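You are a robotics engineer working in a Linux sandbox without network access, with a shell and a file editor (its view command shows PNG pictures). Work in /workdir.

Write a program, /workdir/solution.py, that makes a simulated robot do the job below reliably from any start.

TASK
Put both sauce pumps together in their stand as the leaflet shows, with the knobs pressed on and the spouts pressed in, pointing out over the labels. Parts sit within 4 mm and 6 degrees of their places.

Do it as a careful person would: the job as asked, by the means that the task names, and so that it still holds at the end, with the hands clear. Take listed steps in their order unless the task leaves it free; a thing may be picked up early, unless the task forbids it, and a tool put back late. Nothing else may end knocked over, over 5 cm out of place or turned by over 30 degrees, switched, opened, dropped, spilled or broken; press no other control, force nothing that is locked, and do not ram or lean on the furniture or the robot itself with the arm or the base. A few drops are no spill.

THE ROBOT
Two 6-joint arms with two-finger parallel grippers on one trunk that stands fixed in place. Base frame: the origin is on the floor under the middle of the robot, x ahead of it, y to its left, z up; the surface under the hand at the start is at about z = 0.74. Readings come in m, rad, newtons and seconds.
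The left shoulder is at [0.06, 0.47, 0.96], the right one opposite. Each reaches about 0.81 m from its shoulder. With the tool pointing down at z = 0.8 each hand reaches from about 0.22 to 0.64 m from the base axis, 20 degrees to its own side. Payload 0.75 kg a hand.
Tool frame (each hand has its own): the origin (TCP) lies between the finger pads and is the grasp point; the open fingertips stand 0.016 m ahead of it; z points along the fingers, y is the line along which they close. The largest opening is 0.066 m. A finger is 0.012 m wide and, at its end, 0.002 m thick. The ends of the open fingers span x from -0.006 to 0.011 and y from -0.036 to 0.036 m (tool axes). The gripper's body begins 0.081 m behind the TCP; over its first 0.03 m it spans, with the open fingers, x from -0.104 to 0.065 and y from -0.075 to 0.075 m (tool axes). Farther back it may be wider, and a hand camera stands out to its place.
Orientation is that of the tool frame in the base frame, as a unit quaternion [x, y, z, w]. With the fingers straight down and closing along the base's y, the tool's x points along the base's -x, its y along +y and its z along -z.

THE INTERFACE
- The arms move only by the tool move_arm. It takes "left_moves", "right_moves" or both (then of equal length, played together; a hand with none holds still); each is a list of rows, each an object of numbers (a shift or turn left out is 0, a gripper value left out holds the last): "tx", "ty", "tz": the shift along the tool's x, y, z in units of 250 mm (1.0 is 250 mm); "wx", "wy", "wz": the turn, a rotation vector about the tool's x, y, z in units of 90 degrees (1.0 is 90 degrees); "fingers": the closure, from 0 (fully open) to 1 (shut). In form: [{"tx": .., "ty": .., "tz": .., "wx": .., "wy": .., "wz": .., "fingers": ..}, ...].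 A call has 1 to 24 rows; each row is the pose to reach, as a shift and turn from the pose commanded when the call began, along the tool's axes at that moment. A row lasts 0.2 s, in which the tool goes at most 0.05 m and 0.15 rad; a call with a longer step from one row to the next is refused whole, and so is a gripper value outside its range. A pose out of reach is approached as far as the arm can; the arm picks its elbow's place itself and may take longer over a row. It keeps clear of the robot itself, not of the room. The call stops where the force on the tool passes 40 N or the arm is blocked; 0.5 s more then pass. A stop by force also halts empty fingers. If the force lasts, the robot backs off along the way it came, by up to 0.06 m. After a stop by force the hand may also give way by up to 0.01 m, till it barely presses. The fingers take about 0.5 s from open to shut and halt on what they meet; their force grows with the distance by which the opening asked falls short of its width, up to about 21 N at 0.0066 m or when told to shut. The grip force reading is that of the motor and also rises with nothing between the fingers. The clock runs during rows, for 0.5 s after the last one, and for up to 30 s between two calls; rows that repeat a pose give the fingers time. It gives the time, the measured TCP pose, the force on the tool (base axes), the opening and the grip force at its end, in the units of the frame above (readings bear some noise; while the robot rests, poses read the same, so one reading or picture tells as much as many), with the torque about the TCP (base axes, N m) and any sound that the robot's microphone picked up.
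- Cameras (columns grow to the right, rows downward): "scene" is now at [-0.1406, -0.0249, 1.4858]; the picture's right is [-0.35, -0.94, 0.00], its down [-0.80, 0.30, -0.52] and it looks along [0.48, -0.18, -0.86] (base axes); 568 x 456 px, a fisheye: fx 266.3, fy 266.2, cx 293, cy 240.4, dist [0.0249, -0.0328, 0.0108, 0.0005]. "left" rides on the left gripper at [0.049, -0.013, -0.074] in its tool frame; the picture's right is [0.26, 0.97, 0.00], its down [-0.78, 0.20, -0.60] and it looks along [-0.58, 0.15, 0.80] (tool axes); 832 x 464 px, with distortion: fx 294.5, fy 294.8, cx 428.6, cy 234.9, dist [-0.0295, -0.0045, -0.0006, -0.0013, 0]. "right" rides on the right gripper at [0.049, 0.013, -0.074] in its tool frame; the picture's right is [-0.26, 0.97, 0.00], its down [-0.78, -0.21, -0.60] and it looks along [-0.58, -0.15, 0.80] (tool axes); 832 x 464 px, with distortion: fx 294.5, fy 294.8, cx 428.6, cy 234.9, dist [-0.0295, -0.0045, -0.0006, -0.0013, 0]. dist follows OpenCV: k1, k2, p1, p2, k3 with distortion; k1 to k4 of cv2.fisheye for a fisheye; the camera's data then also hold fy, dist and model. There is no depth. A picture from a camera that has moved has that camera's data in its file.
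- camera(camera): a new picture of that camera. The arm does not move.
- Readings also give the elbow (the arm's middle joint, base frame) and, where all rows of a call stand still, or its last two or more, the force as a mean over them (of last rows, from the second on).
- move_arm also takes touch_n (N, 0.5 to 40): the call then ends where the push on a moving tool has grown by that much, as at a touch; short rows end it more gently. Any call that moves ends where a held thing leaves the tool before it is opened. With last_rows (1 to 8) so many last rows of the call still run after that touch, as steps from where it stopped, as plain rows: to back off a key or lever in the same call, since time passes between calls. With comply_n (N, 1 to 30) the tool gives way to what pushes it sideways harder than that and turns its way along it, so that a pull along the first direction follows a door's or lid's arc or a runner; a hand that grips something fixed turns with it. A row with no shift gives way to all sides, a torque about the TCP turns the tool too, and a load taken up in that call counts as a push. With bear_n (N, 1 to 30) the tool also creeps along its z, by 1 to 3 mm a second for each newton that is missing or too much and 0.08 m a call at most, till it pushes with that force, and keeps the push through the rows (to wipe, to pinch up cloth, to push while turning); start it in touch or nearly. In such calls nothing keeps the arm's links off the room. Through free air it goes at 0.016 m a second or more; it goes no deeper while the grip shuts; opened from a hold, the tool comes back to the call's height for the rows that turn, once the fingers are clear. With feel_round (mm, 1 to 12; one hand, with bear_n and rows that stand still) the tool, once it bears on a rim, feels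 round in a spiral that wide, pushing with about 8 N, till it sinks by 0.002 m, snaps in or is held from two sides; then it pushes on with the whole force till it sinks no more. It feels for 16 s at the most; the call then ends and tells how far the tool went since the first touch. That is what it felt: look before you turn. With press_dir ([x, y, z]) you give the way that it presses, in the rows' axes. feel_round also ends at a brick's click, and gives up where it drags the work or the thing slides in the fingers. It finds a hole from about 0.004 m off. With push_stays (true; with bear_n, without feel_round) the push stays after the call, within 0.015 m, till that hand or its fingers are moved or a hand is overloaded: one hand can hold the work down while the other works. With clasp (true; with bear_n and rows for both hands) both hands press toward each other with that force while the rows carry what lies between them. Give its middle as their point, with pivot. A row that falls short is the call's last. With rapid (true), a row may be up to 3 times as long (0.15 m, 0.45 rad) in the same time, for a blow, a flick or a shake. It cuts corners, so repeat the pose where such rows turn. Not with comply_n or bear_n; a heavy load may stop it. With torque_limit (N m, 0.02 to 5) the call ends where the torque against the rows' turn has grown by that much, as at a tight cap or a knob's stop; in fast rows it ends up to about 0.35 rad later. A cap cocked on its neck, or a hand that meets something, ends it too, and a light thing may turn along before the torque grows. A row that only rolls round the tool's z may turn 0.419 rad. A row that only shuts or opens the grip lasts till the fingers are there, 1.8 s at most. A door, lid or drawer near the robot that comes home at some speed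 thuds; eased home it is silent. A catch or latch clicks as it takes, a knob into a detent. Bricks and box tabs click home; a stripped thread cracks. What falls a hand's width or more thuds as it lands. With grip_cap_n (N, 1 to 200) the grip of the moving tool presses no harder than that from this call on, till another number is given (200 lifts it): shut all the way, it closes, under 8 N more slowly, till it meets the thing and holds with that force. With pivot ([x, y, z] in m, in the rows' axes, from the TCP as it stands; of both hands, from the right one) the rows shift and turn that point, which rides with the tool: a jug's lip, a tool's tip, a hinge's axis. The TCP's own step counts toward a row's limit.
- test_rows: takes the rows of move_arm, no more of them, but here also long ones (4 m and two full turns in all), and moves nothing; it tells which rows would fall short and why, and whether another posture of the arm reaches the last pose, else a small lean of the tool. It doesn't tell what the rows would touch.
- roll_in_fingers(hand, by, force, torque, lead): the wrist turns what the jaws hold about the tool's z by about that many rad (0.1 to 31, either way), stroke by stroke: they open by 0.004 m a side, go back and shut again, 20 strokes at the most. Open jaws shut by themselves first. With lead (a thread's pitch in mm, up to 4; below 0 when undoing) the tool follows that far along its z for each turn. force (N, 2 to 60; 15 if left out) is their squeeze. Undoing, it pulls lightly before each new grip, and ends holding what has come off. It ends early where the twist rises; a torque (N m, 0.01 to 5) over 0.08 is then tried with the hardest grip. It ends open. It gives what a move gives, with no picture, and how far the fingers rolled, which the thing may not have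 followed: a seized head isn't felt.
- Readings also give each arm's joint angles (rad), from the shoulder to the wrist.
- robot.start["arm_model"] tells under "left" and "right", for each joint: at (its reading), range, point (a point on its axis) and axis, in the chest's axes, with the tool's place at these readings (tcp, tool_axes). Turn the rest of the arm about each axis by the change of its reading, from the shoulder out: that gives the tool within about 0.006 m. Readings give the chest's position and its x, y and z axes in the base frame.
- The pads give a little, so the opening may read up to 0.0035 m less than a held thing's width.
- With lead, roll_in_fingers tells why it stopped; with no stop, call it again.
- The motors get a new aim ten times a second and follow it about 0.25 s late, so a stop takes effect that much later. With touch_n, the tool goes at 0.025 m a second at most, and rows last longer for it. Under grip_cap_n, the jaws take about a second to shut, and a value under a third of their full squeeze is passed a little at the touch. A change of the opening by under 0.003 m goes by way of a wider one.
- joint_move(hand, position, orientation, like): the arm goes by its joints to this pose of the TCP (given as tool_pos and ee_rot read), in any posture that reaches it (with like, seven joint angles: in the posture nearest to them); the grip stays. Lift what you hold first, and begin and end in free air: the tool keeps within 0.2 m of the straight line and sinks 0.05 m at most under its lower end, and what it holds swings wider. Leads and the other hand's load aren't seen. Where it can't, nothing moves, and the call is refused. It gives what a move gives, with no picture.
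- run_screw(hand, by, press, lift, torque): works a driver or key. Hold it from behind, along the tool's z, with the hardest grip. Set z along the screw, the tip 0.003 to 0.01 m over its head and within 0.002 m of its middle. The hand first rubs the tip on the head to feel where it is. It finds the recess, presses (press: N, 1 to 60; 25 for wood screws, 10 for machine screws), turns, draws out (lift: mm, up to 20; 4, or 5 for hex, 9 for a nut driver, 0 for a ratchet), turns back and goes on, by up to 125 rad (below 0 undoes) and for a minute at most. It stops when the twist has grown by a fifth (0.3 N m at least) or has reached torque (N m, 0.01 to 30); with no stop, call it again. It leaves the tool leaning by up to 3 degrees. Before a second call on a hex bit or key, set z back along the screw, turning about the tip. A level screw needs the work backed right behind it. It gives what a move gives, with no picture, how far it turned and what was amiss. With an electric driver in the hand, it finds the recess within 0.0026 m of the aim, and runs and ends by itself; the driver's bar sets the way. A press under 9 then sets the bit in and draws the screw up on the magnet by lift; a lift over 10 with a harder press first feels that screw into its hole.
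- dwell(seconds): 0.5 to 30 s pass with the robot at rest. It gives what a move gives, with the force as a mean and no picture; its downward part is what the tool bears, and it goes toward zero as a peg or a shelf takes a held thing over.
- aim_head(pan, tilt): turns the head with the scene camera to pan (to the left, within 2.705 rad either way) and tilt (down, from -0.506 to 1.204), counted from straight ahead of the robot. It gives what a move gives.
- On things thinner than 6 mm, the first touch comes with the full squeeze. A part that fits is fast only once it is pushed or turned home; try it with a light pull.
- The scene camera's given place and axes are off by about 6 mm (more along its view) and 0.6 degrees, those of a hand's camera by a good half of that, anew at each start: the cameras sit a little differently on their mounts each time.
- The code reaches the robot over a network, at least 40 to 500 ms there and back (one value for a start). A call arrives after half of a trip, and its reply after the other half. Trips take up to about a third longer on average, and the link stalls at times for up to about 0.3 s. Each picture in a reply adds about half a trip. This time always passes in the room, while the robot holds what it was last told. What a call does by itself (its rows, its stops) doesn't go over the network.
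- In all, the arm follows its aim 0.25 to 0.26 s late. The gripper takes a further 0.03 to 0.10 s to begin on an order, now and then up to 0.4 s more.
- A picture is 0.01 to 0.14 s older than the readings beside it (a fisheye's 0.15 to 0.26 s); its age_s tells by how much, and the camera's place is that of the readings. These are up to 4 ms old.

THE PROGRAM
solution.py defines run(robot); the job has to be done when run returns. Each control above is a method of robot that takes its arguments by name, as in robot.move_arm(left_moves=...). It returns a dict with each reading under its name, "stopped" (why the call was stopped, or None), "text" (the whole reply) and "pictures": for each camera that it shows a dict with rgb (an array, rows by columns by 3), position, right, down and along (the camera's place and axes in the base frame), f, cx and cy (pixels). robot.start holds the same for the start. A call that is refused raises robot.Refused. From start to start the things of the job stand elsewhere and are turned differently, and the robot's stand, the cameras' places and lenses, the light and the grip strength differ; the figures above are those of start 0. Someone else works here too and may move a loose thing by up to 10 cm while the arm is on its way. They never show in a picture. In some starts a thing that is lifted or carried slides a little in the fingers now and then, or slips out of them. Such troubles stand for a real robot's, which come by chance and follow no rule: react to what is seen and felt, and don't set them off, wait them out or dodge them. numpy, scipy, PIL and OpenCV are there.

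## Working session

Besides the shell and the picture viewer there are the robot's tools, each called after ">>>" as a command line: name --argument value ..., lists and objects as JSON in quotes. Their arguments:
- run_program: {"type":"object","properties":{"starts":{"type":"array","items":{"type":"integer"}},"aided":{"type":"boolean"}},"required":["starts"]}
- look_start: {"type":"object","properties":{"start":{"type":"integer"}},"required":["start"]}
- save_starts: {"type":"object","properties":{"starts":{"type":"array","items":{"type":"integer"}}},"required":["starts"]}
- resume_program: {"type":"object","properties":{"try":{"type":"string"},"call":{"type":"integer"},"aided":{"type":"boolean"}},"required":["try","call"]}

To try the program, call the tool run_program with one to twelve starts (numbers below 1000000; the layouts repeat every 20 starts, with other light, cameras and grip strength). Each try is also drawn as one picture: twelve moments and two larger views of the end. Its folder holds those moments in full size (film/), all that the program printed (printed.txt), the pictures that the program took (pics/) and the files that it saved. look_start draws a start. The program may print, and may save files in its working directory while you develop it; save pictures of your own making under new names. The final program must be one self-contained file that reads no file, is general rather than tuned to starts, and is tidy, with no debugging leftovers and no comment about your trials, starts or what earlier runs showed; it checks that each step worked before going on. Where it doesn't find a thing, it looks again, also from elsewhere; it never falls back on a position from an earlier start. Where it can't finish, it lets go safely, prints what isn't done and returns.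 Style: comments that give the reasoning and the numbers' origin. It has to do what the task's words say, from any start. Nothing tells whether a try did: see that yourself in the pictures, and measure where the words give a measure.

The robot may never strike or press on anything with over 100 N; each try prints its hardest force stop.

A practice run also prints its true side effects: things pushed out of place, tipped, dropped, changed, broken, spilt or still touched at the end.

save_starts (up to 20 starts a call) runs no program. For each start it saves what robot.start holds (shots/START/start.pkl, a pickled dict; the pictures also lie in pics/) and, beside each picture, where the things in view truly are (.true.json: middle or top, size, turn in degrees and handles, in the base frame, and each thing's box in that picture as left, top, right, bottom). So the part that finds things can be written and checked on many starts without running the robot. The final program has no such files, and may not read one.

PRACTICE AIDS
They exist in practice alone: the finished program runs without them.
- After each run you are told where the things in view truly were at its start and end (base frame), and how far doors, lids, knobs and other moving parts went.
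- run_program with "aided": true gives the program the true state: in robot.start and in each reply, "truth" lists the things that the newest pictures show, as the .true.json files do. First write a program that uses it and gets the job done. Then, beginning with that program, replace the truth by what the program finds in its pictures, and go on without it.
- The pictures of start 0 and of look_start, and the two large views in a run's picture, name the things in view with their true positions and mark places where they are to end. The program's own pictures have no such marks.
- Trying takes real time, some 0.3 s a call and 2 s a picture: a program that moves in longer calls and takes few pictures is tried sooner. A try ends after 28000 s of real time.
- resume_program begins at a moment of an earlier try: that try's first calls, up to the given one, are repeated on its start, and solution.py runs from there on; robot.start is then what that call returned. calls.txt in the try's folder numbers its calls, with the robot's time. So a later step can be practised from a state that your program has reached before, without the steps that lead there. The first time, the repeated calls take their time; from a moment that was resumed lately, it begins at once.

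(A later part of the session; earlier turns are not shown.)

```bash
cd /workdir/dev; cat e_arm.py f_bench.py
```

```text
# ---------------------------------------------------------------------------
# The arms. Joints: waist, shoulder, elbow, forearm roll, wrist, hand roll.
# ---------------------------------------------------------------------------

OPEN = 0.066
STIFFNESS = np.array([65.0, 265.0, 230.0, 68.0, 100.0, 8.0])  # N m / rad, from the force readings


class Trouble(Exception):
    """A step did not go as meant."""


class Missing(Trouble):
    """A thing is not where it was taken to be."""

    def __init__(self, thing):
        super().__init__(f"the {thing.name} is not where it was")
        self.thing = thing


def droop(q):
    """How far (rad) the joints' commands must lead them to bear the arm's own weight.

    The figures here and in `play` are fitted to commands and readings of moves in free air."""
    upper, fore, hand = np.sin(np.cumsum(q[[1, 2, 4]]))
    return np.array([0, -5.2 - 17.2 * upper - 5.5 * fore, -0.9 - 8 * fore, 6.9 * np.sin(q[3]), -3.5 * hand, 0]) * 1e-3


def play(q):
    """How far (rad) a command must lead beyond the droop, either way, to overcome the friction."""
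    return np.array([2.55, 6.9 + 12.2 * np.sin(q[1]), 6.3, 2.0, 2.7, 2.5]) * 1e-3


def tool_axes(azimuth, lean):
    """Fingers down, then leaning to point along the azimuth, closing level across it."""
    return turn(UP * azimuth) @ turn([0, -lean, 0]) @ np.diag([-1.0, 1.0, -1.0])


def camera_pose(picture):
    u, _, vt = np.linalg.svd(np.transpose([picture["right"], picture["down"], picture["along"]]))
    return pose(picture["position"], u @ vt)


class Arm:
    """One arm: where its tool truly is, and moves that allow for friction and offsets."""

    def __init__(self, robot, side):
        self.robot, self.side = robot, side
        self.outward = 1 if side == "left" else -1
        model = robot.start["arm_model"][side]
        points = np.array(model["point"] + [model["tcp"]])[[1, 3, 5, 7]]
        self.shoulder = points[0] + robot.start["chest position"]
        self.links = np.linalg.norm(np.diff(points, axis=0), axis=1)
        self.tool = Thing(side + " hand", body_mesh())
        self.tips, self.stubs = zip(*[[Thing("finger", mesh, parent=self.tool) for mesh in finger_meshes(sign)]
                                      for sign in (1, -1)])
        self.offsets = np.zeros(9)  # of the joints' zeros, and of the shoulder's place
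        self.rest = np.zeros(6)  # what the offsets left unexplained in the last picture
        self.sightings = []
        self.opening, self.held, self.snapped = OPEN, None, False
        self.read(robot.start)
        self.command = self.q
        self.bias, self.samples = np.zeros(6), 0  # droop beyond the usual, and the moves that told of it
        self.mount = inv(self.tool.T) @ camera_pose(robot.start["pictures"][side])
        self.camera = Thing(side + " camera", None, self.mount, self.tool)

    def forward(self, q):
        """The tool's pose and Jacobian at the joint angles q."""
        T, frames = pose(self.shoulder), []
        for angle, axis, length in zip(q, (2, 1, 1, 2, 1, 2), (0, *self.links[:2], 0, 0, self.links[2])):
            frames.append((T[:3, 3], T[:3, axis]))
            axes = turn(np.eye(3)[axis] * angle)
            T = T @ pose(axes[:, 2] * length, axes)
        places, axes = map(np.array, zip(*frames))
        return T, np.c_[np.cross(axes, T[:3, 3] - places), axes].T

    def wrist(self, T):
        return T[:3, 3] - self.links[2] * T[:3, 2]

    def inverse(self, T):
        """Joint angles for a pose, elbow up; beyond reach, those of the straight arm."""
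        w = self.wrist(T) - self.shoulder
        upper, fore = self.links[:2]
        elbow = np.arccos(np.clip((w @ w - upper ** 2 - fore ** 2) / (2 * upper * fore), -1, 1))
        waist = np.arctan2(w[1], w[0])
        shoulder = np.arctan2(norm(w[:2]), w[2]) - np.arctan2(fore * np.sin(elbow), upper + fore * np.cos(elbow))
        M = (turn(UP * waist) @ turn([0, shoulder + elbow, 0])).T @ T[:3, :3]
        return np.array([waist, shoulder, elbow, np.arctan2(M[1, 2], M[0, 2]),
                         np.arccos(np.clip(M[2, 2], -1, 1)), np.arctan2(M[2, 1], -M[2, 0])])

    def ease(self, T):
        """Smallest margin (rad) to a straight elbow, a straight wrist and the joints' stops."""
        q = self.inverse(T)
        return min(q[2] - 0.42, 1.35 - q[1], q[4] - 0.3, 2.1 - q[4], 1.5 - abs(q[3]), 2.8 - abs(q[5]))

    def within_reach(self, T):
        """The pose, drawn toward the shoulder if the wrist would be over 0.585 m from it."""
        w = self.wrist(T) - self.shoulder
        excess = norm(w[:2]) - np.sqrt(0.585 ** 2 - w[2] ** 2)
        return shifted(T, -unit(w * [1, 1, 0]) * max(excess, 0))

    def modelled(self, q):
        T, J = self.forward(q + self.offsets[:6])
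        return shifted(T, self.offsets[6:]), J

    def joints_for(self, T, rest):
        return self.inverse(shifted(nudged(T, -rest), -self.offsets[6:])) - self.offsets[:6]

    def read(self, reply):
        self.reply = reply
        axes = Rotation.from_quat(reply[self.side + "_ee_rot"]).as_matrix()
        self.q = self.inverse(pose(reply[self.side + "_tool_pos"], axes))
        self.gap = reply[self.side + "_finger_gap"]
        self.snapped |= "snap" in str(reply.get("heard"))
        self.tool.T = nudged(self.modelled(self.q)[0], self.rest)
        for tip, stub, sign in zip(self.tips, self.stubs, (1, -1)):
            tip.local = stub.local = pose((0, sign * self.gap / 2, 0))

    def learn(self, sightings=None):
        """Fit the offsets to all poses that pictures have shown, the present one last."""
        others = [(q, T) for q, T in self.sightings if norm(q - self.q) > 0.15]
        self.sightings = sightings or others + [(self.q, self.tool.T)]
        # The offsets explain a pose to about 1.5 mm and 0.4 degrees.
        weight = 1 / spread(1.5, 1.5, 0.4, 0.4)
        prior = 1 / np.array([0.03] * 3 + [0.07] * 3 + [0.015, 0.015, 0.004])
        for _ in range(2):
            rows, errors = [np.diag(prior)], [-prior * self.offsets]
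            for q, seen in self.sightings:
                T, J = self.modelled(q)
                rows.append(np.c_[J, np.eye(6, 3)] * weight[:, None])
                errors.append(twist_between(T, seen) * weight)
            self.offsets += np.linalg.lstsq(np.vstack(rows), np.concatenate(errors), rcond=None)[0]
        q, seen = self.sightings[-1]
        self.rest = twist_between(self.modelled(q)[0], seen)
        self.read(self.reply)

    def jump(self, T):
        """Go by the joints, from any posture."""
        self.rest = np.zeros(6)
        self.command = self.joints_for(T, self.rest)
        T = self.forward(self.command)[0]
        self.read(self.robot.joint_move(hand=self.side, position=T[:3, 3].tolist(),
                                        orientation=Rotation.from_matrix(T[:3, :3]).as_quat().tolist(),
                                        like=list(self.reply[self.side + "_joint angles"])))

    def between(self, A, B, share):
        """A pose on the way from A to B; the wrist goes straight, and so stays within reach."""
        axes = turn(twist_between(A, B)[3:] * share) @ A[:3, :3]
        return pose(self.wrist(A) * (1 - share) + self.wrist(B) * share + self.links[2] * axes[:, 2], axes)

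    def move(self, *goals, step=0.03, free=True):
        """Take the tool through the goals, at most `step` a row and slower toward the end."""
        poses = [self.tool.T]
        for goal in goals:
            start, way = poses[-1], twist_between(poses[-1], goal)
            count = int(max(norm(way[:3]) / step, norm(way[3:]) / 0.11)) + 1
            shares = np.arange(1, count + 1) / count
            if goal is goals[-1] and norm(way[:3]) > 0.01 * count:
                shares = np.r_[shares[:-1], 1 - 0.4 / count, 1 - 0.1 / count, 1]
            poses += [self.between(start, goal, share) for share in shares]
        # What a picture showed beyond the offsets holds only near the place where it was taken.
        rests = [self.rest * np.exp(-(norm(twist_between(poses[0], T) * [1, 1, 1, 0.2, 0.2, 0.2]) / 0.15) ** 2)
                 for T in poses[1:]]
        path = [self.joints_for(T, rest) for T, rest in zip(poses[1:], rests)]
        self.rest = rests[-1]
        self.follow(path, free)

    def lead(self):
        """How far the commands now lead the joints, beyond the droop."""
        return self.command - droop(self.q) - self.bias - self.q

    def follow(self, path, free):
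        """Take the joints along a path, each aim leading by the play in its joint's direction."""
        at, lead, aims = self.q, np.zeros(6), []
        for q in path:
            # Each call's aim is about 1 mrad off at random; a joint with less to go is left to its friction.
            moving = np.abs(q - at) > 1e-3
            lead = np.where(moving, np.sign(q - at) * play(q), lead)
            if not aims and (np.abs(lead - self.lead()) > play(q)).any():
                aims.append(at + 0.7 * lead)  # all joints then set off together
            at = np.where(moving, q, at)
            aims.append(at + lead)
        self.aim(aims + aims[-1:])
        if free:
            self.samples += 1
            self.bias += np.clip(at - self.q, -0.015, 0.015) * max(0.15, 1 / (self.samples + 1))

    def aim(self, aims):
        """Give the motors these aims, one row each, with more rows where a step is too long."""
        commands = [aim + droop(aim) + self.bias for aim in aims]
        poses = [self.forward(self.command)[0]]
        for command in commands:
            A, way = poses[-1], twist_between(poses[-1], self.forward(command)[0])
            count = int(max(norm(way[:3]) / 0.048, norm(way[3:]) / 0.145)) + 1
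            poses += [nudged(A, way * (k + 1) / count) for k in range(count)]
        for first in range(0, len(poses) - 1, 24):
            steps = [twist_between(np.eye(4), inv(poses[first]) @ T) for T in poses[first + 1:first + 25]]
            rows = [dict(zip(("tx", "ty", "tz", "wx", "wy", "wz"), (step / np.repeat([0.25, np.pi / 2], 3)).tolist()),
                         fingers=1 - self.opening / OPEN) for step in steps]
            self.read(self.robot.move_arm(**{self.side + "_moves": rows}))
            if self.reply["stopped"]:
                self.command, self.samples = self.q, 0  # a stop makes the measured pose the commanded one
                self.check_load()
                raise Trouble(self.reply["stopped"])
        self.command = commands[-1]
        self.check_load()

    def check_load(self):
        """The fingers shut further if a part has slipped out."""
        part = self.held
        if part is not None and self.gap < 4 * MM:
            self.held = None
            part.rest_on(None)
            raise Missing(part)

    def reach(self, goal, aside, height):
        """Move to the goal, and again if the readings show the tool beyond these bounds of it."""
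        for _ in range(4):
            self.move(goal, step=0.015, free=False)
            off = goal[:3, 3] - self.tool.at
            note('      reach', off * 1000)  # dev
            if norm(off) > 7 * MM:
                self.relax()
                raise Trouble(f"something is in the {self.side} hand's way")
            if norm(off[:2]) < aside and abs(off[2]) < height:
                return

    def relax(self):
        """Stop pushing."""
        self.aim([self.q + 0.4 * self.lead(), self.q, self.q])

    def lead_for(self, force, way=None):
        """The lead with which the tool pushes with a force while it stands or moves some way."""
        J = self.modelled(self.q)[1]
        torque = J[:3].T @ force
        turning = torque / 0.3 if way is None else np.linalg.solve(J, way) / 0.003
        return torque / STIFFNESS + play(self.q) * np.tanh(turning)

    def force(self):
        return np.array(self.reply.get(self.side + "_mean force", self.reply[self.side + "_ft_force"]))

    def fingers(self, opening):
        self.opening = float(np.clip(opening, 0, OPEN))
        self.aim([self.q] * 2)

    def view(self):
        return View(self.robot.camera(camera=self.side)["pictures"][self.side], self.camera)

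    def leave_behind(self, view):
        """Give a picture a hand of its own, which stays where it was taken; return that hand."""
        tool = Thing("tool", None, self.tool.T)
        view.camera = Thing("camera", None, self.camera.local, tool)
        view.hand = [Thing("finger", finger.mesh, finger.local, tool) for finger in self.tips + self.stubs]
        return tool


# ---------------------------------------------------------------------------
# The bench: what stands where, kept up to date by looking.
# ---------------------------------------------------------------------------

TABLE = 0.74
COLOURS = {"left": ("red", RED), "right": ("yellow", YELLOW)}  # the leaflet: ketchup on the left
OTHER = {"left": "right", "right": "left"}
SHOWN = 0.18  # the least share of its edges that a thing shows where it truly is
LEVEL = spread(1, 0.01, 0.01, 1)  # a thing that stands where it was last seen


class Part(Thing):
    """A part of the pump on one side of the stand."""

    def __init__(self, kind, side, tray):
        self.kind, self.side, self.tray, self.done = kind, side, tray, False
        self.doubt, self.snapped = LEVEL, False
        self.facts = KINDS[kind]
        colour_name, colour = COLOURS[side]
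        outward = 1 if tray.name.startswith("left") else -1
        super().__init__(f"{kind} of the {colour_name} pump", self.facts.mesh(colour),
                         pose(self.facts.nest * [1, outward, 1] * MM), tray)


class Gate:
    """A narrow place on a part's way: a point of the part has to pass one of another thing."""

    def __init__(self, part, thing, there, own):
        self.part, self.thing, self.own = part, thing, UP * own
        self.there = np.r_[part.seat[:2, 3] * (thing is part.base), there]

    def at(self):
        return apply(self.thing.T, self.there)

    def rise(self):
        """How far the part is above its seat when it comes to the gate."""
        return (self.at() - apply(self.part.base.T @ self.part.seat, self.own))[2]


class Bench:
    def __init__(self, robot):
        self.robot = robot
        self.arms = {side: Arm(robot, side) for side in COLOURS}
        self.trays = {side: Thing(side + " tray", tray_mesh(arm.outward)) for side, arm in self.arms.items()}
        self.stand = Thing("stand", stand_mesh())
        # Pistons and knobs come in the tray of the other pump's jar.
        self.parts = {(kind, side): Part(kind, side, self.trays[OTHER[side] if kind in ("piston", "knob") else side])
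                      for kind in KINDS for side in COLOURS}
        for (kind, side), part in self.parts.items():
            part.base = self.parts.get((part.facts.base, side), self.stand)
            part.seat = pose(part.facts.seat * [1, self.arms[side].outward, 1])
            part.gates = [Gate(part, self.parts.get((met, side), self.stand), there, own)
                          for met, there, own in part.facts.gates]

    def other(self, arm):
        return self.arms[OTHER[arm.side]]

    def fixtures(self):
        return [t for t in (*self.trays.values(), self.stand, *self.parts.values()) if t is self.stand or not t.lost]

    def things(self):
        return self.fixtures() + [t for arm in self.arms.values() for t in (arm.tool, *arm.tips, *arm.stubs)]

    def scene_view(self):
        picture = self.robot.camera(camera="scene")["pictures"]["scene"]
        return View(picture, Thing("scene camera", None, camera_pose(picture)))

    def find_trays(self, view):
        """The trays are the two large blue patches on the table."""
        spots = grid((0.35, 0.003), (0.65, 0.003)) + [0.6, 0]
        shape = (len(np.unique(spots[:, 0])), -1)
        uv = view.project(np.c_[spots, np.full(len(spots), TABLE + 8 * MM)]).reshape(*shape, 2)
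        blue = (sample(view.tints[..., 0], uv) > 0.5).astype(np.uint8)
        blue = cv2.morphologyEx(blue, cv2.MORPH_OPEN, np.ones((3, 3)))
        _, labels, stats, _ = cv2.connectedComponentsWithStats(blue)
        large = np.argsort(-stats[1:, cv2.CC_STAT_AREA])[:2] + 1
        # At least a third of a tray's 330 x 270 mm must show.
        if len(large) < 2 or stats[large[1], cv2.CC_STAT_AREA] * 0.003 ** 2 < 0.03:
            raise Trouble("the trays are not in view")
        patches = sorted((spots[labels.ravel() == k] for k in large), key=lambda p: -p[:, 1].mean())
        for (side, tray), patch in zip(self.trays.items(), patches):
            middle, _, angle = cv2.minAreaRect(patch.astype(np.float32))
            tray.T = pose((*middle, TABLE + 4 * MM), yaw=((angle + 45) % 90 - 45) * DEG)
            tray.T = tray.T @ pose((0, -5 * MM * self.arms[side].outward, 0))

    def hunt(self, views, thing, trials, shifts, doubt, width=3.0):
        """Try a thing at each of some poses with each of some shifts; keep the best if it shows."""
        last, ranked, fits = thing.T, [], []
        others = [t for t in self.things() if not t.rides_on(thing)]
        targets = [thing] + [t for t in self.fixtures() if t.rides_on(thing) and t is not thing]
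        floors = list(self.trays.values())
        middles = cKDTree([apply(t.T, t.mesh.middle) for t in others if t not in floors])
        for T in trials:
            thing.T, poses = T, all_shifted(T, shifts)
            scores = sum(search(view, targets, targets + floors, thing, poses, width) for view in views)
            # The other pump's parts look the same.
            scores[middles.query(apply(T, thing.mesh.middle) + shifts)[0] < 8 * MM] = -1
            ranked.append((scores.max(), poses[scores.argmax()]))
        for _, T in sorted(ranked, key=lambda pair: -pair[0])[:8]:
            thing.T = T
            found, _ = fit(views, targets, targets + others, {thing: doubt}, (round(2 * width), 3))
            share, weight = support(found)
            fits.append((share * weight / (weight + 10), thing.T))  # a few edges may match by chance
        share, T = max(fits, key=lambda pair: pair[0])
        note('hunt', thing.name, len(trials), 'trials', np.array([f[0] for f in fits]), T[:3, 3] * 1000, np.degrees([tilt_of(T), yaw_of(T)]))  # dev
        thing.T = T  # dev
        show('hunt', views, find_edges(views, targets, targets + others, 3))  # dev
        thing.T = T if share > 0.4 else last
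        return share > 0.4

    def find_stand(self, view):
        """Try the stand all over the table between the trays; its labels mark its front."""
        middle = (self.trays["left"].at + self.trays["right"].at) / 2
        trials = [pose((*middle[:2], TABLE), yaw=yaw) for yaw in np.arange(-60, 61, 6) * DEG]
        return self.hunt([view], self.stand, trials, grid((0.24, 0.006), (0.2, 0.006), (0, 1)),
                         spread(6, 0.01, 0.01, 5), width=2.0)

    def calibrate(self, arm, view):
        """Find how the camera sits on its mount from the open fingertips in its picture."""
        camera, tips, given = arm.camera, list(arm.tips), arm.mount
        poses = [camera.parent.T @ shifted(given, shift) for shift in grid(*[(9 * MM, 1.5 * MM)] * 3)]
        camera.T = poses[search(view, tips, tips, camera, poses, width=4.0).argmax()]
        found, _ = fit([view], tips, tips, {camera: spread(3, 3, 0.35, 0.35)}, (10, 5, 3), {camera: given})
        if support(found)[0] < 0.6:
            raise Trouble(f"the {arm.side} camera does not show its fingers")

    def orient(self, arm, view, targets, turns=9.0):
        """Find a hand that may be several degrees off: its joints' zeros are not yet known."""
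        T = arm.tool.T
        for half, step, width in ((turns, 1.5, 6.0), (2.0, 0.5, 3.0)):
            axes = arm.camera.T[:3, :3]
            poses = [nudged(arm.camera.T, np.r_[0, 0, 0, axes @ angles * DEG])
                     for angles in grid((half, step), (half, step), (half, 2 * step))]
            best = poses[search(view, targets, self.things(), arm.camera, poses, width).argmax()]
            arm.tool.T = best @ inv(arm.camera.local)
        return fit([view], targets, self.things(), {arm.tool: spread(12, 12, 5, 5)}, (12, 6, 3), {arm.tool: T})[0]

    def look(self, arms, near, loose, needed, reaches=(12, 5, 3)):
        """Take pictures with these hands; fit them and the `loose` things to what is near a place.

        Nothing is learnt from pictures that do not show the `needed` things where they should be."""
        self.views = [arm.view() for arm in arms]
        targets = [t for t in self.fixtures() if norm(apply(t.T, t.mesh.middle) - near) < 0.1 + t.mesh.radius]
        free = {arm.tool: spread(3, 3, 0.8, 0.8) for arm in arms} | loose
        before = {thing: thing.local for thing in free}
        found, doubt = fit(self.views, targets, self.things(), free, reaches)
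        for t in free:  # dev
            note('   ', t.name.ljust(26), tw(twist_between(before[t] if t.parent is None else t.parent.T @ before[t], t.T)), 'sd', tw(doubt[t]), np.array(support([e for e in found if (e.view.camera.rides_on(t) if t.name.endswith('hand') else e.thing is t or e.thing.parent is t and t.mesh is None)])))  # dev
        note('    needed', *[f'{t.name} {np.array(support(found, t))}' for t in needed])  # dev
        show('look', self.views, found)  # dev
        dump_look(self, self.views, f'look{CALLS[0]:04d}.pkl', before)  # dev
        for thing in needed:
            if support(found, thing)[0] < SHOWN:
                for moved, local in before.items():
                    moved.local = local
                raise Missing(thing)
        for arm in arms:
            arm.learn()

    def survey(self, aside):
        """Find trays and stand from the head, then closely with the hands, which also places these.

        `aside` (m) shifts all points of view."""
        for arm in self.arms.values():
            arm.jump(pose(arm.shoulder + [0.28, 0, 0.04], tool_axes(0, 0)))
        # From the head, the middle of the table lies 0.85 rad below level.
        self.robot.aim_head(pan=5 * aside, tilt=0.85)
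        scene = self.scene_view()
        self.find_trays(scene)
        trays = list(self.trays.values())
        fit([scene], trays + list(self.parts.values()), [t for t in self.things() if t is not self.stand],
            {tray: spread(10, 0.01, 0.01, 5) for tray in trays}, (6, 3))
        if not self.find_stand(scene):
            raise Trouble("the stand is not in view")

        views, sightings = [], {side: [] for side in self.arms}
        for side, arm in self.arms.items():
            tray = self.trays[side]
            own = [tray] + [part for part in self.parts.values() if part.tray is tray]
            arm.move(pose((*(tray.at[:2] - [0.12, aside]), 0.98), tool_axes(0, 0)))
            view = arm.view()
            self.calibrate(arm, view)
            found = self.orient(arm, view, own)
            for over_stand in (False, True):
                if over_stand:
                    place = (0.38 + aside, self.stand.at[1] + 0.1 * arm.outward, 0.96)
                    arm.move(pose(place, tool_axes(-0.3 * arm.outward, 0.1)))
                    view = arm.view()
                    found = self.orient(arm, view, self.fixtures(), turns=3.0)
                note('survey', side, np.array(support(found)), np.array(support(found, self.stand)))  # dev
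                if support(found)[0] < 0.35:
                    raise Trouble(f"the {side} camera does not show the trays")
                arm.learn()
                views.append(view)
                sightings[side].append((arm.q, arm.leave_behind(view)))
            arm.move(pose((0.36, tray.at[1], 0.99), tool_axes(0, 0)))
        free = {view.camera.parent: spread(8, 8, 2, 2) for view in views} | {scene.camera: spread(8, 8, 0.6, 0.6)}
        free |= {thing: spread(8, 0.01, 0.01, 2) for thing in trays + [self.stand]}
        found, _ = fit(views + [scene], self.fixtures(), self.fixtures(), free, (8, 4, 3))
        for side, arm in self.arms.items():
            arm.learn([(q, tool.T) for q, tool in sightings[side]])
            arm.rest = np.zeros(6)
            arm.read(arm.reply)
        show('survey', views + [scene], found)  # dev
```

```bash
cd /workdir/dev; cat g_plan.py hook.py looks.py build.py
```

```text
# ---------------------------------------------------------------------------
# Planning: grasps and ways that are within reach and clear of everything.
# ---------------------------------------------------------------------------

PAD = np.array([4, 0, 9]) * MM  # the middle of the patch near the fingertips that grips
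PARTING = 8 * MM  # how much wider than a part the fingers open to let it go


def grasp_pose(point, azimuth, lean):
    axes = tool_axes(azimuth, lean)
    return pose(point - axes @ PAD, axes)


def backed(T, distance):
    """A pose on the line of approach, which runs between the fingers' line and the vertical."""
    return shifted(T, unit(UP - T[:3, 2]) * distance)


def span(A, B):
    """About how far the farthest part of a hand goes between two poses."""
    return norm(twist_between(A, B) * [1, 1, 1, 0.15, 0.15, 0.15])


def outline(arm, T, opening, load=None):
    """Points on a hand at the pose T and on what it carries, and the margin that each needs."""
    # The coarse parts of the hand get a margin for their points' spacing and their rough shapes.
    pieces = [(apply(T, arm.tool.mesh.cloud), 9 * MM)]
    for tip, stub, sign in zip(arm.tips, arm.stubs, (1, -1)):
        finger = T @ pose((0, sign * opening / 2, 0))
        pieces += [(apply(finger, tip.mesh.cloud), 0), (apply(finger, stub.mesh.cloud), 3 * MM)]
    if load is not None:
        pieces.append((apply(T @ inv(arm.tool.T) @ load.T, load.mesh.cloud[::len(load.mesh.cloud) // 700 + 1]), 1 * MM))
    return np.concatenate([p for p, _ in pieces]), np.concatenate([np.full(len(p), m) for p, m in pieces])


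class Room:
    """All that one hand has to keep clear of, as points.

    The other hand counts where it is, or else at the poses given for it."""

    def __init__(self, bench, arm, other_poses=None):
        self.arm, other = arm, bench.other(arm)
        points = [apply(t.T, t.mesh.cloud) for t in bench.fixtures() if not t.rides_on(arm.tool)]
        points += [outline(other, T, other.gap)[0] for T in ([other.tool.T] if other_poses is None else other_poses)]
        self.tree = cKDTree(np.concatenate(points), balanced_tree=False, compact_nodes=False)
        # The leaflet, 0.43 m wide, stands in the middle, just behind the trays.
        x, y, _ = np.transpose([tray.at for tray in bench.trays.values()])
        self.back, self.middle = x.max() + 0.19, y.mean()

    def clearance(self, T, opening, load=None, most=0.016):
        """Least distance from the hand at T, and from what it carries, up to `most`."""
        points, margins = outline(self.arm, T, opening, load)
        gaps = np.minimum(self.tree.query(points, distance_upper_bound=most + 9 * MM)[0], points[:, 2] - TABLE)
        gaps = np.minimum(gaps, np.where(np.abs(points[:, 1] - self.middle) < 0.25, self.back - points[:, 0], 1))
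        return min((gaps - margins).min(), most)

    def route(self, goal, margin):
        """The lowest way to the goal, up, across and down, that keeps a margin but for its ends."""
        arm, start = self.arm, self.arm.tool.T
        ends = [(T[:3, 3], self.clearance(T, arm.gap, arm.held) - 1.5 * MM) for T in (start, goal)]
        if ends[1][1] < 0:
            return None

        def clear(T):
            need = min(margin, *[gap + 0.1 * norm(T[:3, 3] - at) for at, gap in ends])
            return arm.ease(T) > -0.15 and self.clearance(T, arm.gap, arm.held) > need

        def raised(T, height, outward):
            return arm.within_reach(shifted(T, [0, outward * arm.outward, height - T[2, 3]]))

        top = max(start[2, 3], goal[2, 3])
        heights = np.arange(top, max(top, 1.0) + 0.08, 0.025)
        # To get round the other hand, the way may bend toward the arm's own side.
        for vias in [[]] + [[raised(T, height, outward) for T in (start, goal)]
                            for outward in (0, 0.05) for height in heights]:
            poses = [arm.between(A, B, share) for A, B in zip([start, *vias], [*vias, goal])
                     for share in np.linspace(0, 1, int(span(A, B) / 0.012) + 2)]
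            if all(map(clear, poses[2::4] + poses[::4] + poses[1::2])):  # a few all along the way first
                return [*vias, goal]
        return None


def best_of(options, enough):
    """The cheapest of (cost, clearances, choice) options; room short of `enough` adds to the cost.

    `clearances` is a function, called only for options that can still win."""
    least, best = np.inf, None
    for cost, clearances, choice in sorted(options, key=lambda option: option[0]):
        if cost >= least:
            break
        room = clearances()
        total = cost + 1.5 * max(0, 1 - room / enough) ** 2
        if room > 2 * MM and total < least:
            least, best = total, choice
    return least, best


def strain(arm, poses):
    """Cost of nearing the arm's limits at any of the poses; infinite beyond them."""
    ease = min(map(arm.ease, poses))
    return np.inf if ease < 0 else max(0, 0.3 - ease)


def plan_grasp(bench, part):
    """The arm, its tool's pose in the part's frame, and the part's pose in its base.

    The part stays upright, so the hand keeps its lean; a round part may be turned on the way."""
    facts, options = part.facts, []
    grip, opening = UP * facts.grip, min(OPEN, facts.width + PARTING)
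    for arm in bench.arms.values():
        room = Room(bench, arm, other_poses=[])
        known = {}

        def gap(T, wide, room=room, known=known):
            key = T.round(5).tobytes()
            if key not in known:
                known[key] = min(room.clearance(shifted(T, UP * h), wide) for h in (0, 0.02))
            return known[key]

        # A jar is taken by its flat sides, all else from any side.
        step = 180 if part.kind == "jar" else 15
        for lean in np.arange(0, 51, 5) * DEG:
            holds = [grasp_pose(grip, azimuth, lean) for azimuth in np.arange(-180, 180, step) * DEG]
            picks = [(strain(arm, [part.T @ hold, shifted(part.T @ hold, UP * 0.05)]), hold) for hold in holds]
            places = []
            for hold in holds:
                T = part.base.T @ part.seat @ hold
                low, high = (shifted(T, UP * rise) for rise in (facts.drop, part.gates[0].rise() + 0.03))
                places.append((strain(arm, [low, high]), hold, low))
            for pick_strain, hold in (pick for pick in picks if pick[0] < np.inf):
                for place_strain, turned, low in (place for place in places if place[0] < np.inf):
                    spin = turned @ inv(hold)
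                    if facts.turns and abs(wrap(yaw_of(spin) * facts.turns)) > 0.01:
                        continue
                    # With the wrist unrolled, the camera looks along the arm and has the best view.
                    rolls = sum(abs(arm.inverse(T)[5]) for T in (part.T @ hold, low))
                    options.append((lean + 2 * (pick_strain + place_strain) + 0.15 * rolls,
                                    lambda pick=part.T @ hold, low=low, gap=gap:
                                    min(gap(pick, min(OPEN, opening + 6 * MM)), gap(low, opening)),
                                    (arm, hold, part.seat @ spin)))
    choice = best_of(options, 5 * MM)[1]
    if choice is None:
        raise Trouble(f"no hand can take the {part.name} to its place")
    return choice


def plan_pull(bench):
    """The arm and the tool's pose in the stand's frame for a pinch of the wall between the wells.

    The fingers may close up to 30 degrees askew; they then turn the stand square to themselves."""
    options = []
    for arm in bench.arms.values():
        room = Room(bench, arm, other_poses=[])
        for x, skew, lean in grid((0.02, 0.02), (30 * DEG, 9.99 * DEG), (30 * DEG, 4.99 * DEG)) + [0, 0, 30 * DEG]:
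            hold = grasp_pose(np.array([x, 0, 38 * MM]), skew, lean)
            T = bench.stand.T @ hold
            options.append((lean + 3 * abs(skew) + 5 * abs(x) + 2 * strain(arm, [T, shifted(T, UP * 0.04)]),
                            lambda T=T, room=room: room.clearance(T, OPEN), (arm, hold)))
    choice = best_of(options, 7 * MM)[1]
    if choice is None:
        raise Trouble("no hand can take hold of the stand")
    return choice


def plan_watch(bench, arm, point, slope, distance, other_poses=None):
    """The cost and the pose of a hand whose camera sees a point from a slope, clear of the other hand."""
    room, options = Room(bench, arm, other_poses), []
    toward = np.arctan2(*(point - arm.shoulder)[1::-1])
    for aside, lean, farther in grid((180 * DEG, 11.99 * DEG), (5 * DEG, 4.99 * DEG), (0.06, 0.0149)):
        # The point lies best between the fingers, 22 degrees off their line.
        axes = tool_axes(toward + aside, 68 * DEG - slope + lean)
        camera = point + turn(UP * (toward + aside)) @ [-np.cos(slope), 0, np.sin(slope)] * (distance + farther)
        T = pose(camera - axes @ arm.camera.local[:3, 3], axes)
        options.append((5 * farther + 0.2 * abs(aside) + span(arm.tool.T, T) + strain(arm, [T]),
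                        lambda T=T: room.clearance(T, OPEN, most=0.04) - 0.015, T))
    return best_of(options, 0.025)

import pickle, time, os, traceback
np.set_printoptions(precision=2, suppress=True, linewidth=220)
LOG = []
CALLS = [0]
TRUTH = []
NOW = [0.0]
T0 = time.time()
class Logged:
    def __init__(s, robot): s._r = robot; s.start = robot.start; s.Refused = robot.Refused
    def __getattr__(s, name):
        if name.startswith('_'): raise AttributeError(name)
        f = getattr(s._r, name)
        def call(**k):
            r = f(**k); CALLS[0] += 1
            NOW[0] = r.get('t', NOW[0])
            LOG.append((CALLS[0], name, k, {a: b for a, b in r.items() if a != 'pictures'}))
            if 'truth' in r: TRUTH[:] = [r['truth']]
            for line in r.get('text', '').splitlines():
                if any(w in line for w in ('sound', 'click', 'thud', 'stopped', 'short', 'left the', 'heard')): note('!!!', line)
            return r
        return call
    def __getstate__(s): return {}
def note(*a):
    with open('notes.txt', 'a') as f: print(f'[{CALLS[0]} t={NOW[0]:.0f} r={time.time()-T0:.0f}]', *a, file=f)
def tw(v): return np.r_[np.asarray(v[:3]) / MM, np.asarray(v[3:]) / DEG]
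def show(tag, views, found):
    for i, v in enumerate(views):
        cv2.imwrite(f'o{CALLS[0]:04d}_{tag}_{i}.jpg'.replace(' ', '_'), overlay(v, found, 1.5), [cv2.IMWRITE_JPEG_QUALITY, 85])
def hooked(f, robot):
    try: f(Logged(robot))
    except Exception: note(traceback.format_exc()); print(traceback.format_exc()[-300:])
    finally: pickle.dump(LOG, open('log.pkl', 'wb'))

def save(bench):
    st = dict(calls=CALLS[0], start=bench.robot.start, things={t.name: (t.parent and t.parent.name, t.local, {k: v for k, v in vars(t).items() if k in ('done', 'seat', 'doubt', 'lost', 'snapped')}) for t in bench.fixtures()},
              arms={s: {k: v for k, v in vars(a).items() if k in ('offsets', 'rest', 'sightings', 'command', 'bias', 'samples', 'opening', 'reply')} | {'cam': a.camera.local} for s, a in bench.arms.items()})
    for a in st['arms'].values(): a['reply'] = {k: v for k, v in a['reply'].items() if k != 'pictures'}
    pickle.dump(st, open(f'state{CALLS[0]:04d}.pkl', 'wb')); note('saved state')
STATE = [None]
def restore(bench):
    st = STATE[0]
    if st is None: return False
    names = {t.name: t for t in bench.fixtures()}
    for n, (p, local, more) in st['things'].items():
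        names[n].parent = names.get(p); names[n].local = local; vars(names[n]).update(more)
    for s, d in st['arms'].items():
        a = bench.arms[s]; a.camera.local = d.pop('cam'); vars(a).update(d); a.read(a.reply)
    return True
def hooked(f, robot):
    r = Logged(robot)
    if os.path.exists('/workdir/dev/resume.txt') and (robot.start.get('t', 1) > 0.5):
        STATE[0] = pickle.load(open(open('/workdir/dev/resume.txt').read().strip(), 'rb'))
        r.start = STATE[0]['start']; CALLS[0] = STATE[0]['calls']
    try: f(r)
    except Exception: note(traceback.format_exc()); print(traceback.format_exc()[-300:])
    finally: pickle.dump(LOG, open('log.pkl', 'wb')); note('cpu', round(time.process_time()))

def true_places(bench):
    if not TRUTH: return ''
    st = [t for t in TRUTH[0] if t['name'] == 'pump stand']
    if not st: return TRUTH[0]
    T = inv(pose(np.array(st[0]['centre']) - UP * 0.025, yaw=(st[0]['yaw'] + 90) * DEG))
    return '; '.join(f"{t['name'].replace('pump ', '')} {np.round(apply(T, t['centre']) * 1000).astype(int)} t{t['tilt']} z{round((t['foot_top_z'][0] - .74) * 1000)}-{round((t['foot_top_z'][1] - .74) * 1000)}" for t in TRUTH[0] if 'centre' in t and t is not st[0] and norm(apply(T, t['centre'])[:2]) < 0.11)

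def truth_now(bench):
    note('  truth', true_places(bench))
    if TRUTH: note('  all', '; '.join(f"{t['name'].replace('pump ', '')} {np.round(np.array(t['centre']) * 1000).astype(int)} t{t.get('tilt')}" for t in TRUTH[0] if 'centre' in t and (t.get('tilt') or 0) > 2))
import pickle, time, sys, json, glob, os
for f in sorted(glob.glob('/workdir/dev/[a-z]_*.py')) + ['/workdir/dev/dbg.py']: exec(open(f).read())
np.set_printoptions(precision=2, suppress=True, linewidth=200)
def note(*a): pass
def tw(v): return np.r_[np.asarray(v[:3]) / MM, np.asarray(v[3:]) / DEG]
_M = {}
def mesh_for(name, k=0):
    key = (name, k)
    if key not in _M:
        if name.endswith('tray'): m = tray_mesh(1 if name.startswith('left') else -1)
        elif name == 'stand': m = stand_mesh()
        elif ' of the ' in name: m = KINDS[name.split()[0]].mesh(RED if 'red' in name else YELLOW)
        elif name.endswith('hand'): m = body_mesh()
        elif name == 'finger': m = finger_meshes(1 if k % 2 == 0 else -1)[k % 4 // 2]
        else: m = None
        _M[key] = m
    return _M[key]
class Look:
    def __init__(s, run, call, prior=False):
        s.tag = f'{run}:{call}'
        rec, vs = pickle.load(open(f'/workdir/runs/{run}/look{call:04d}.pkl', 'rb'))
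        s.all = []; k = 0
        for name, parent, local, before in rec:
            s.all.append(Thing(name, mesh_for(name, k % 4 if name == 'finger' else 0), before if prior and before is not None else local)); k += name == 'finger'
        for t, r in zip(s.all, rec): t.parent = None if r[1] is None else s.all[r[1]]; t.loose = r[3] is not None
        s.things = [t for t in s.all if t.mesh is not None]
        s.fixtures = [t for t in s.things if t.name != 'finger' and not t.name.endswith('hand')]
        s.views = [View(p, s.all[i]) for i, p in vs]
        s.hands = [v.camera.parent for v in s.views]
    def __getitem__(s, key):
        w = key.split()
        return [t for t in s.all if all(x in t.name.split() for x in w)][0]
    def near(s, p, r=0.1): return [t for t in s.fixtures if norm(apply(t.T, t.mesh.middle) - p) < r + t.mesh.radius]
    def crop(s, i, thing, size=450, found=None, pad=1.15, dots=True, at=None, rad=None):
        v = s.views[i]; c = apply(thing.T, thing.mesh.middle if at is None else np.array(at) * MM); uv = v.project(c)
        h = pad * (thing.mesh.radius if rad is None else rad * MM) * v.focus[0] / apply(inv(v.camera.T), c)[2]
        k = size / (2 * h); M = np.array([[-k, 0, size / 2 + k * uv[0]], [0, -k, size / 2 + k * uv[1]]])
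        im = cv2.warpAffine(np.ascontiguousarray(v.rgb[..., ::-1]), M, (size, size), flags=cv2.INTER_CUBIC)
        im = (255 * (im / 255.) ** 0.8).astype(np.uint8)
        if dots:
            for e in found or find_edges([v], s.near(c), s.things, 3, spacing=max(1.2, 7 / k)):
                if e.view is not v: continue
                gaps = e.offsets - e.moved()[:, None]
                ok = (np.minimum(e.scores / 0.35, 1) * np.exp(-0.5 * (gaps / 0.9) ** 4)).max(1) > 0.5
                for p, o in zip(v.project(apply(e.thing.T, e.points)) @ M[:, :2].T + M[:, 2], ok):
                    cv2.circle(im, tuple(map(int, np.round(p))), 1, (0, 255, 0) if o else (255, 0, 255), -1)
        cv2.putText(im, s.tag[-12:] + ' ' + v.camera.name[0], (3, 14), 0, 0.45, (0, 255, 255), 1)
        return im
def bundle(items, maker, P, names, reach, blurs, psd=1.5):
    """items: (look, things with the shared mesh, targets, free). maker(P, thing) -> Mesh"""
    cache = {}
    def mk(Q, t):
        key = (tuple(Q.values()), 'red' in t.name)
        if key not in cache: cache[key] = maker(type('g', (), Q), RED if 'red' in t.name else YELLOW)
        return cache[key]
    found, ents = [], {}
    for look, own, targets, free in items:
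        for t in own: t.mesh = mk(P, t)
        for e in find_edges(look.views, targets, look.things, reach):
            e.p0 = e.points.copy(); e.dP = np.zeros((len(names), len(e.points), 3)); e.free = free
            if e.thing in own:
                for j, n in enumerate(names):
                    d = (mk(P | {n: P[n] + 0.02}, e.thing).ends - e.thing.mesh.ends) / 0.02
                    e.dP[j] = d[e.edge, 0] * (1 - e.share) + d[e.edge, 1] * e.share
            found.append(e)
        ents |= free
    idx = {t: 6 * i for i, t in enumerate(ents)}; n0 = 6 * len(ents); dp = np.zeros(len(names))
    for t in ents:
        if not hasattr(t, 'exp'): t.exp = t.local
    for blur in blurs:
        st = np.r_[1 / np.concatenate(list(ents.values())) ** 2, np.full(len(names), 1 / psd ** 2)]
        H = np.diag(st); g = st * np.r_[np.concatenate([twist_between(t.T, t.exp if t.parent is None else t.parent.T @ t.exp) for t in ents]), -dp]
        for e in found:
            gap, w = e.pull(blur); pts, sl = e.slopes(); cols = []; Js = []
            for t in e.free:
                k = e.thing.rides_on(t) - e.view.camera.rides_on(t)
                if k: cols += list(range(idx[t], idx[t] + 6)); Js.append(k * np.c_[sl, np.cross(pts - t.at, sl)])
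            cols += list(range(n0, n0 + len(names))); Js.append(((e.dP @ e.thing.T[:3, :3].T) * sl).sum(2).T)
            J = np.concatenate(Js, 1); W = J.T * w / (2 * blur) ** 2
            H[np.ix_(cols, cols)] += W @ J; g[cols] += W @ gap
        s = np.linalg.solve(H, g)
        for t in sorted(ents, key=lambda t: -sum(map(t.rides_on, ents))): t.T = nudged(t.T, s[idx[t]:idx[t] + 6])
        dp += s[n0:]
        for e in found: e.points = e.p0 + np.tensordot(dp, e.dP, 1)
    sd = np.sqrt(np.diag(np.linalg.inv(H)))[n0:]
    for n, d in zip(names, dp): P[n] = float(P[n] + d)
    owns = [t for _, own, _, _ in items for t in own]
    for t in owns: t.mesh = mk(P, t)
    print(' '.join(f'{n}={P[n]:.2f}({s:.2f})' for n, s in zip(names, sd)), '| support %.3f all %.3f' % (support(found, *owns)[0], support(found)[0]))
    return found
"""build.py final | build.py dev [main.py]"""
import sys, glob, re, os
mode = sys.argv[1]
files = sorted(glob.glob('/workdir/dev/[a-z]_*.py'))
text = ''.join(open(f).read().rstrip('\n') + '\n\n\n' for f in files)
if mode == 'final':
    text = ''.join(l for l in text.splitlines(True) if not l.rstrip().endswith('# dev'))
    text = text.replace('#final ', '')
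    text = re.sub(r'\n{4,}', '\n\n\n', text).rstrip('\n') + '\n'
else:
    text += open('/workdir/dev/dbg.py').read() + open('/workdir/dev/hook.py').read() + open('/workdir/dev/dump.py').read()
    for extra in sys.argv[2:]:
        text += open(extra).read()
    text += '\n_run = run\ndef run(robot): hooked(_run, robot)\n'
open('/workdir/solution.py', 'w').write(text)
compile(text, 'solution.py', 'exec')
print(len(text.splitlines()), 'lines')
```

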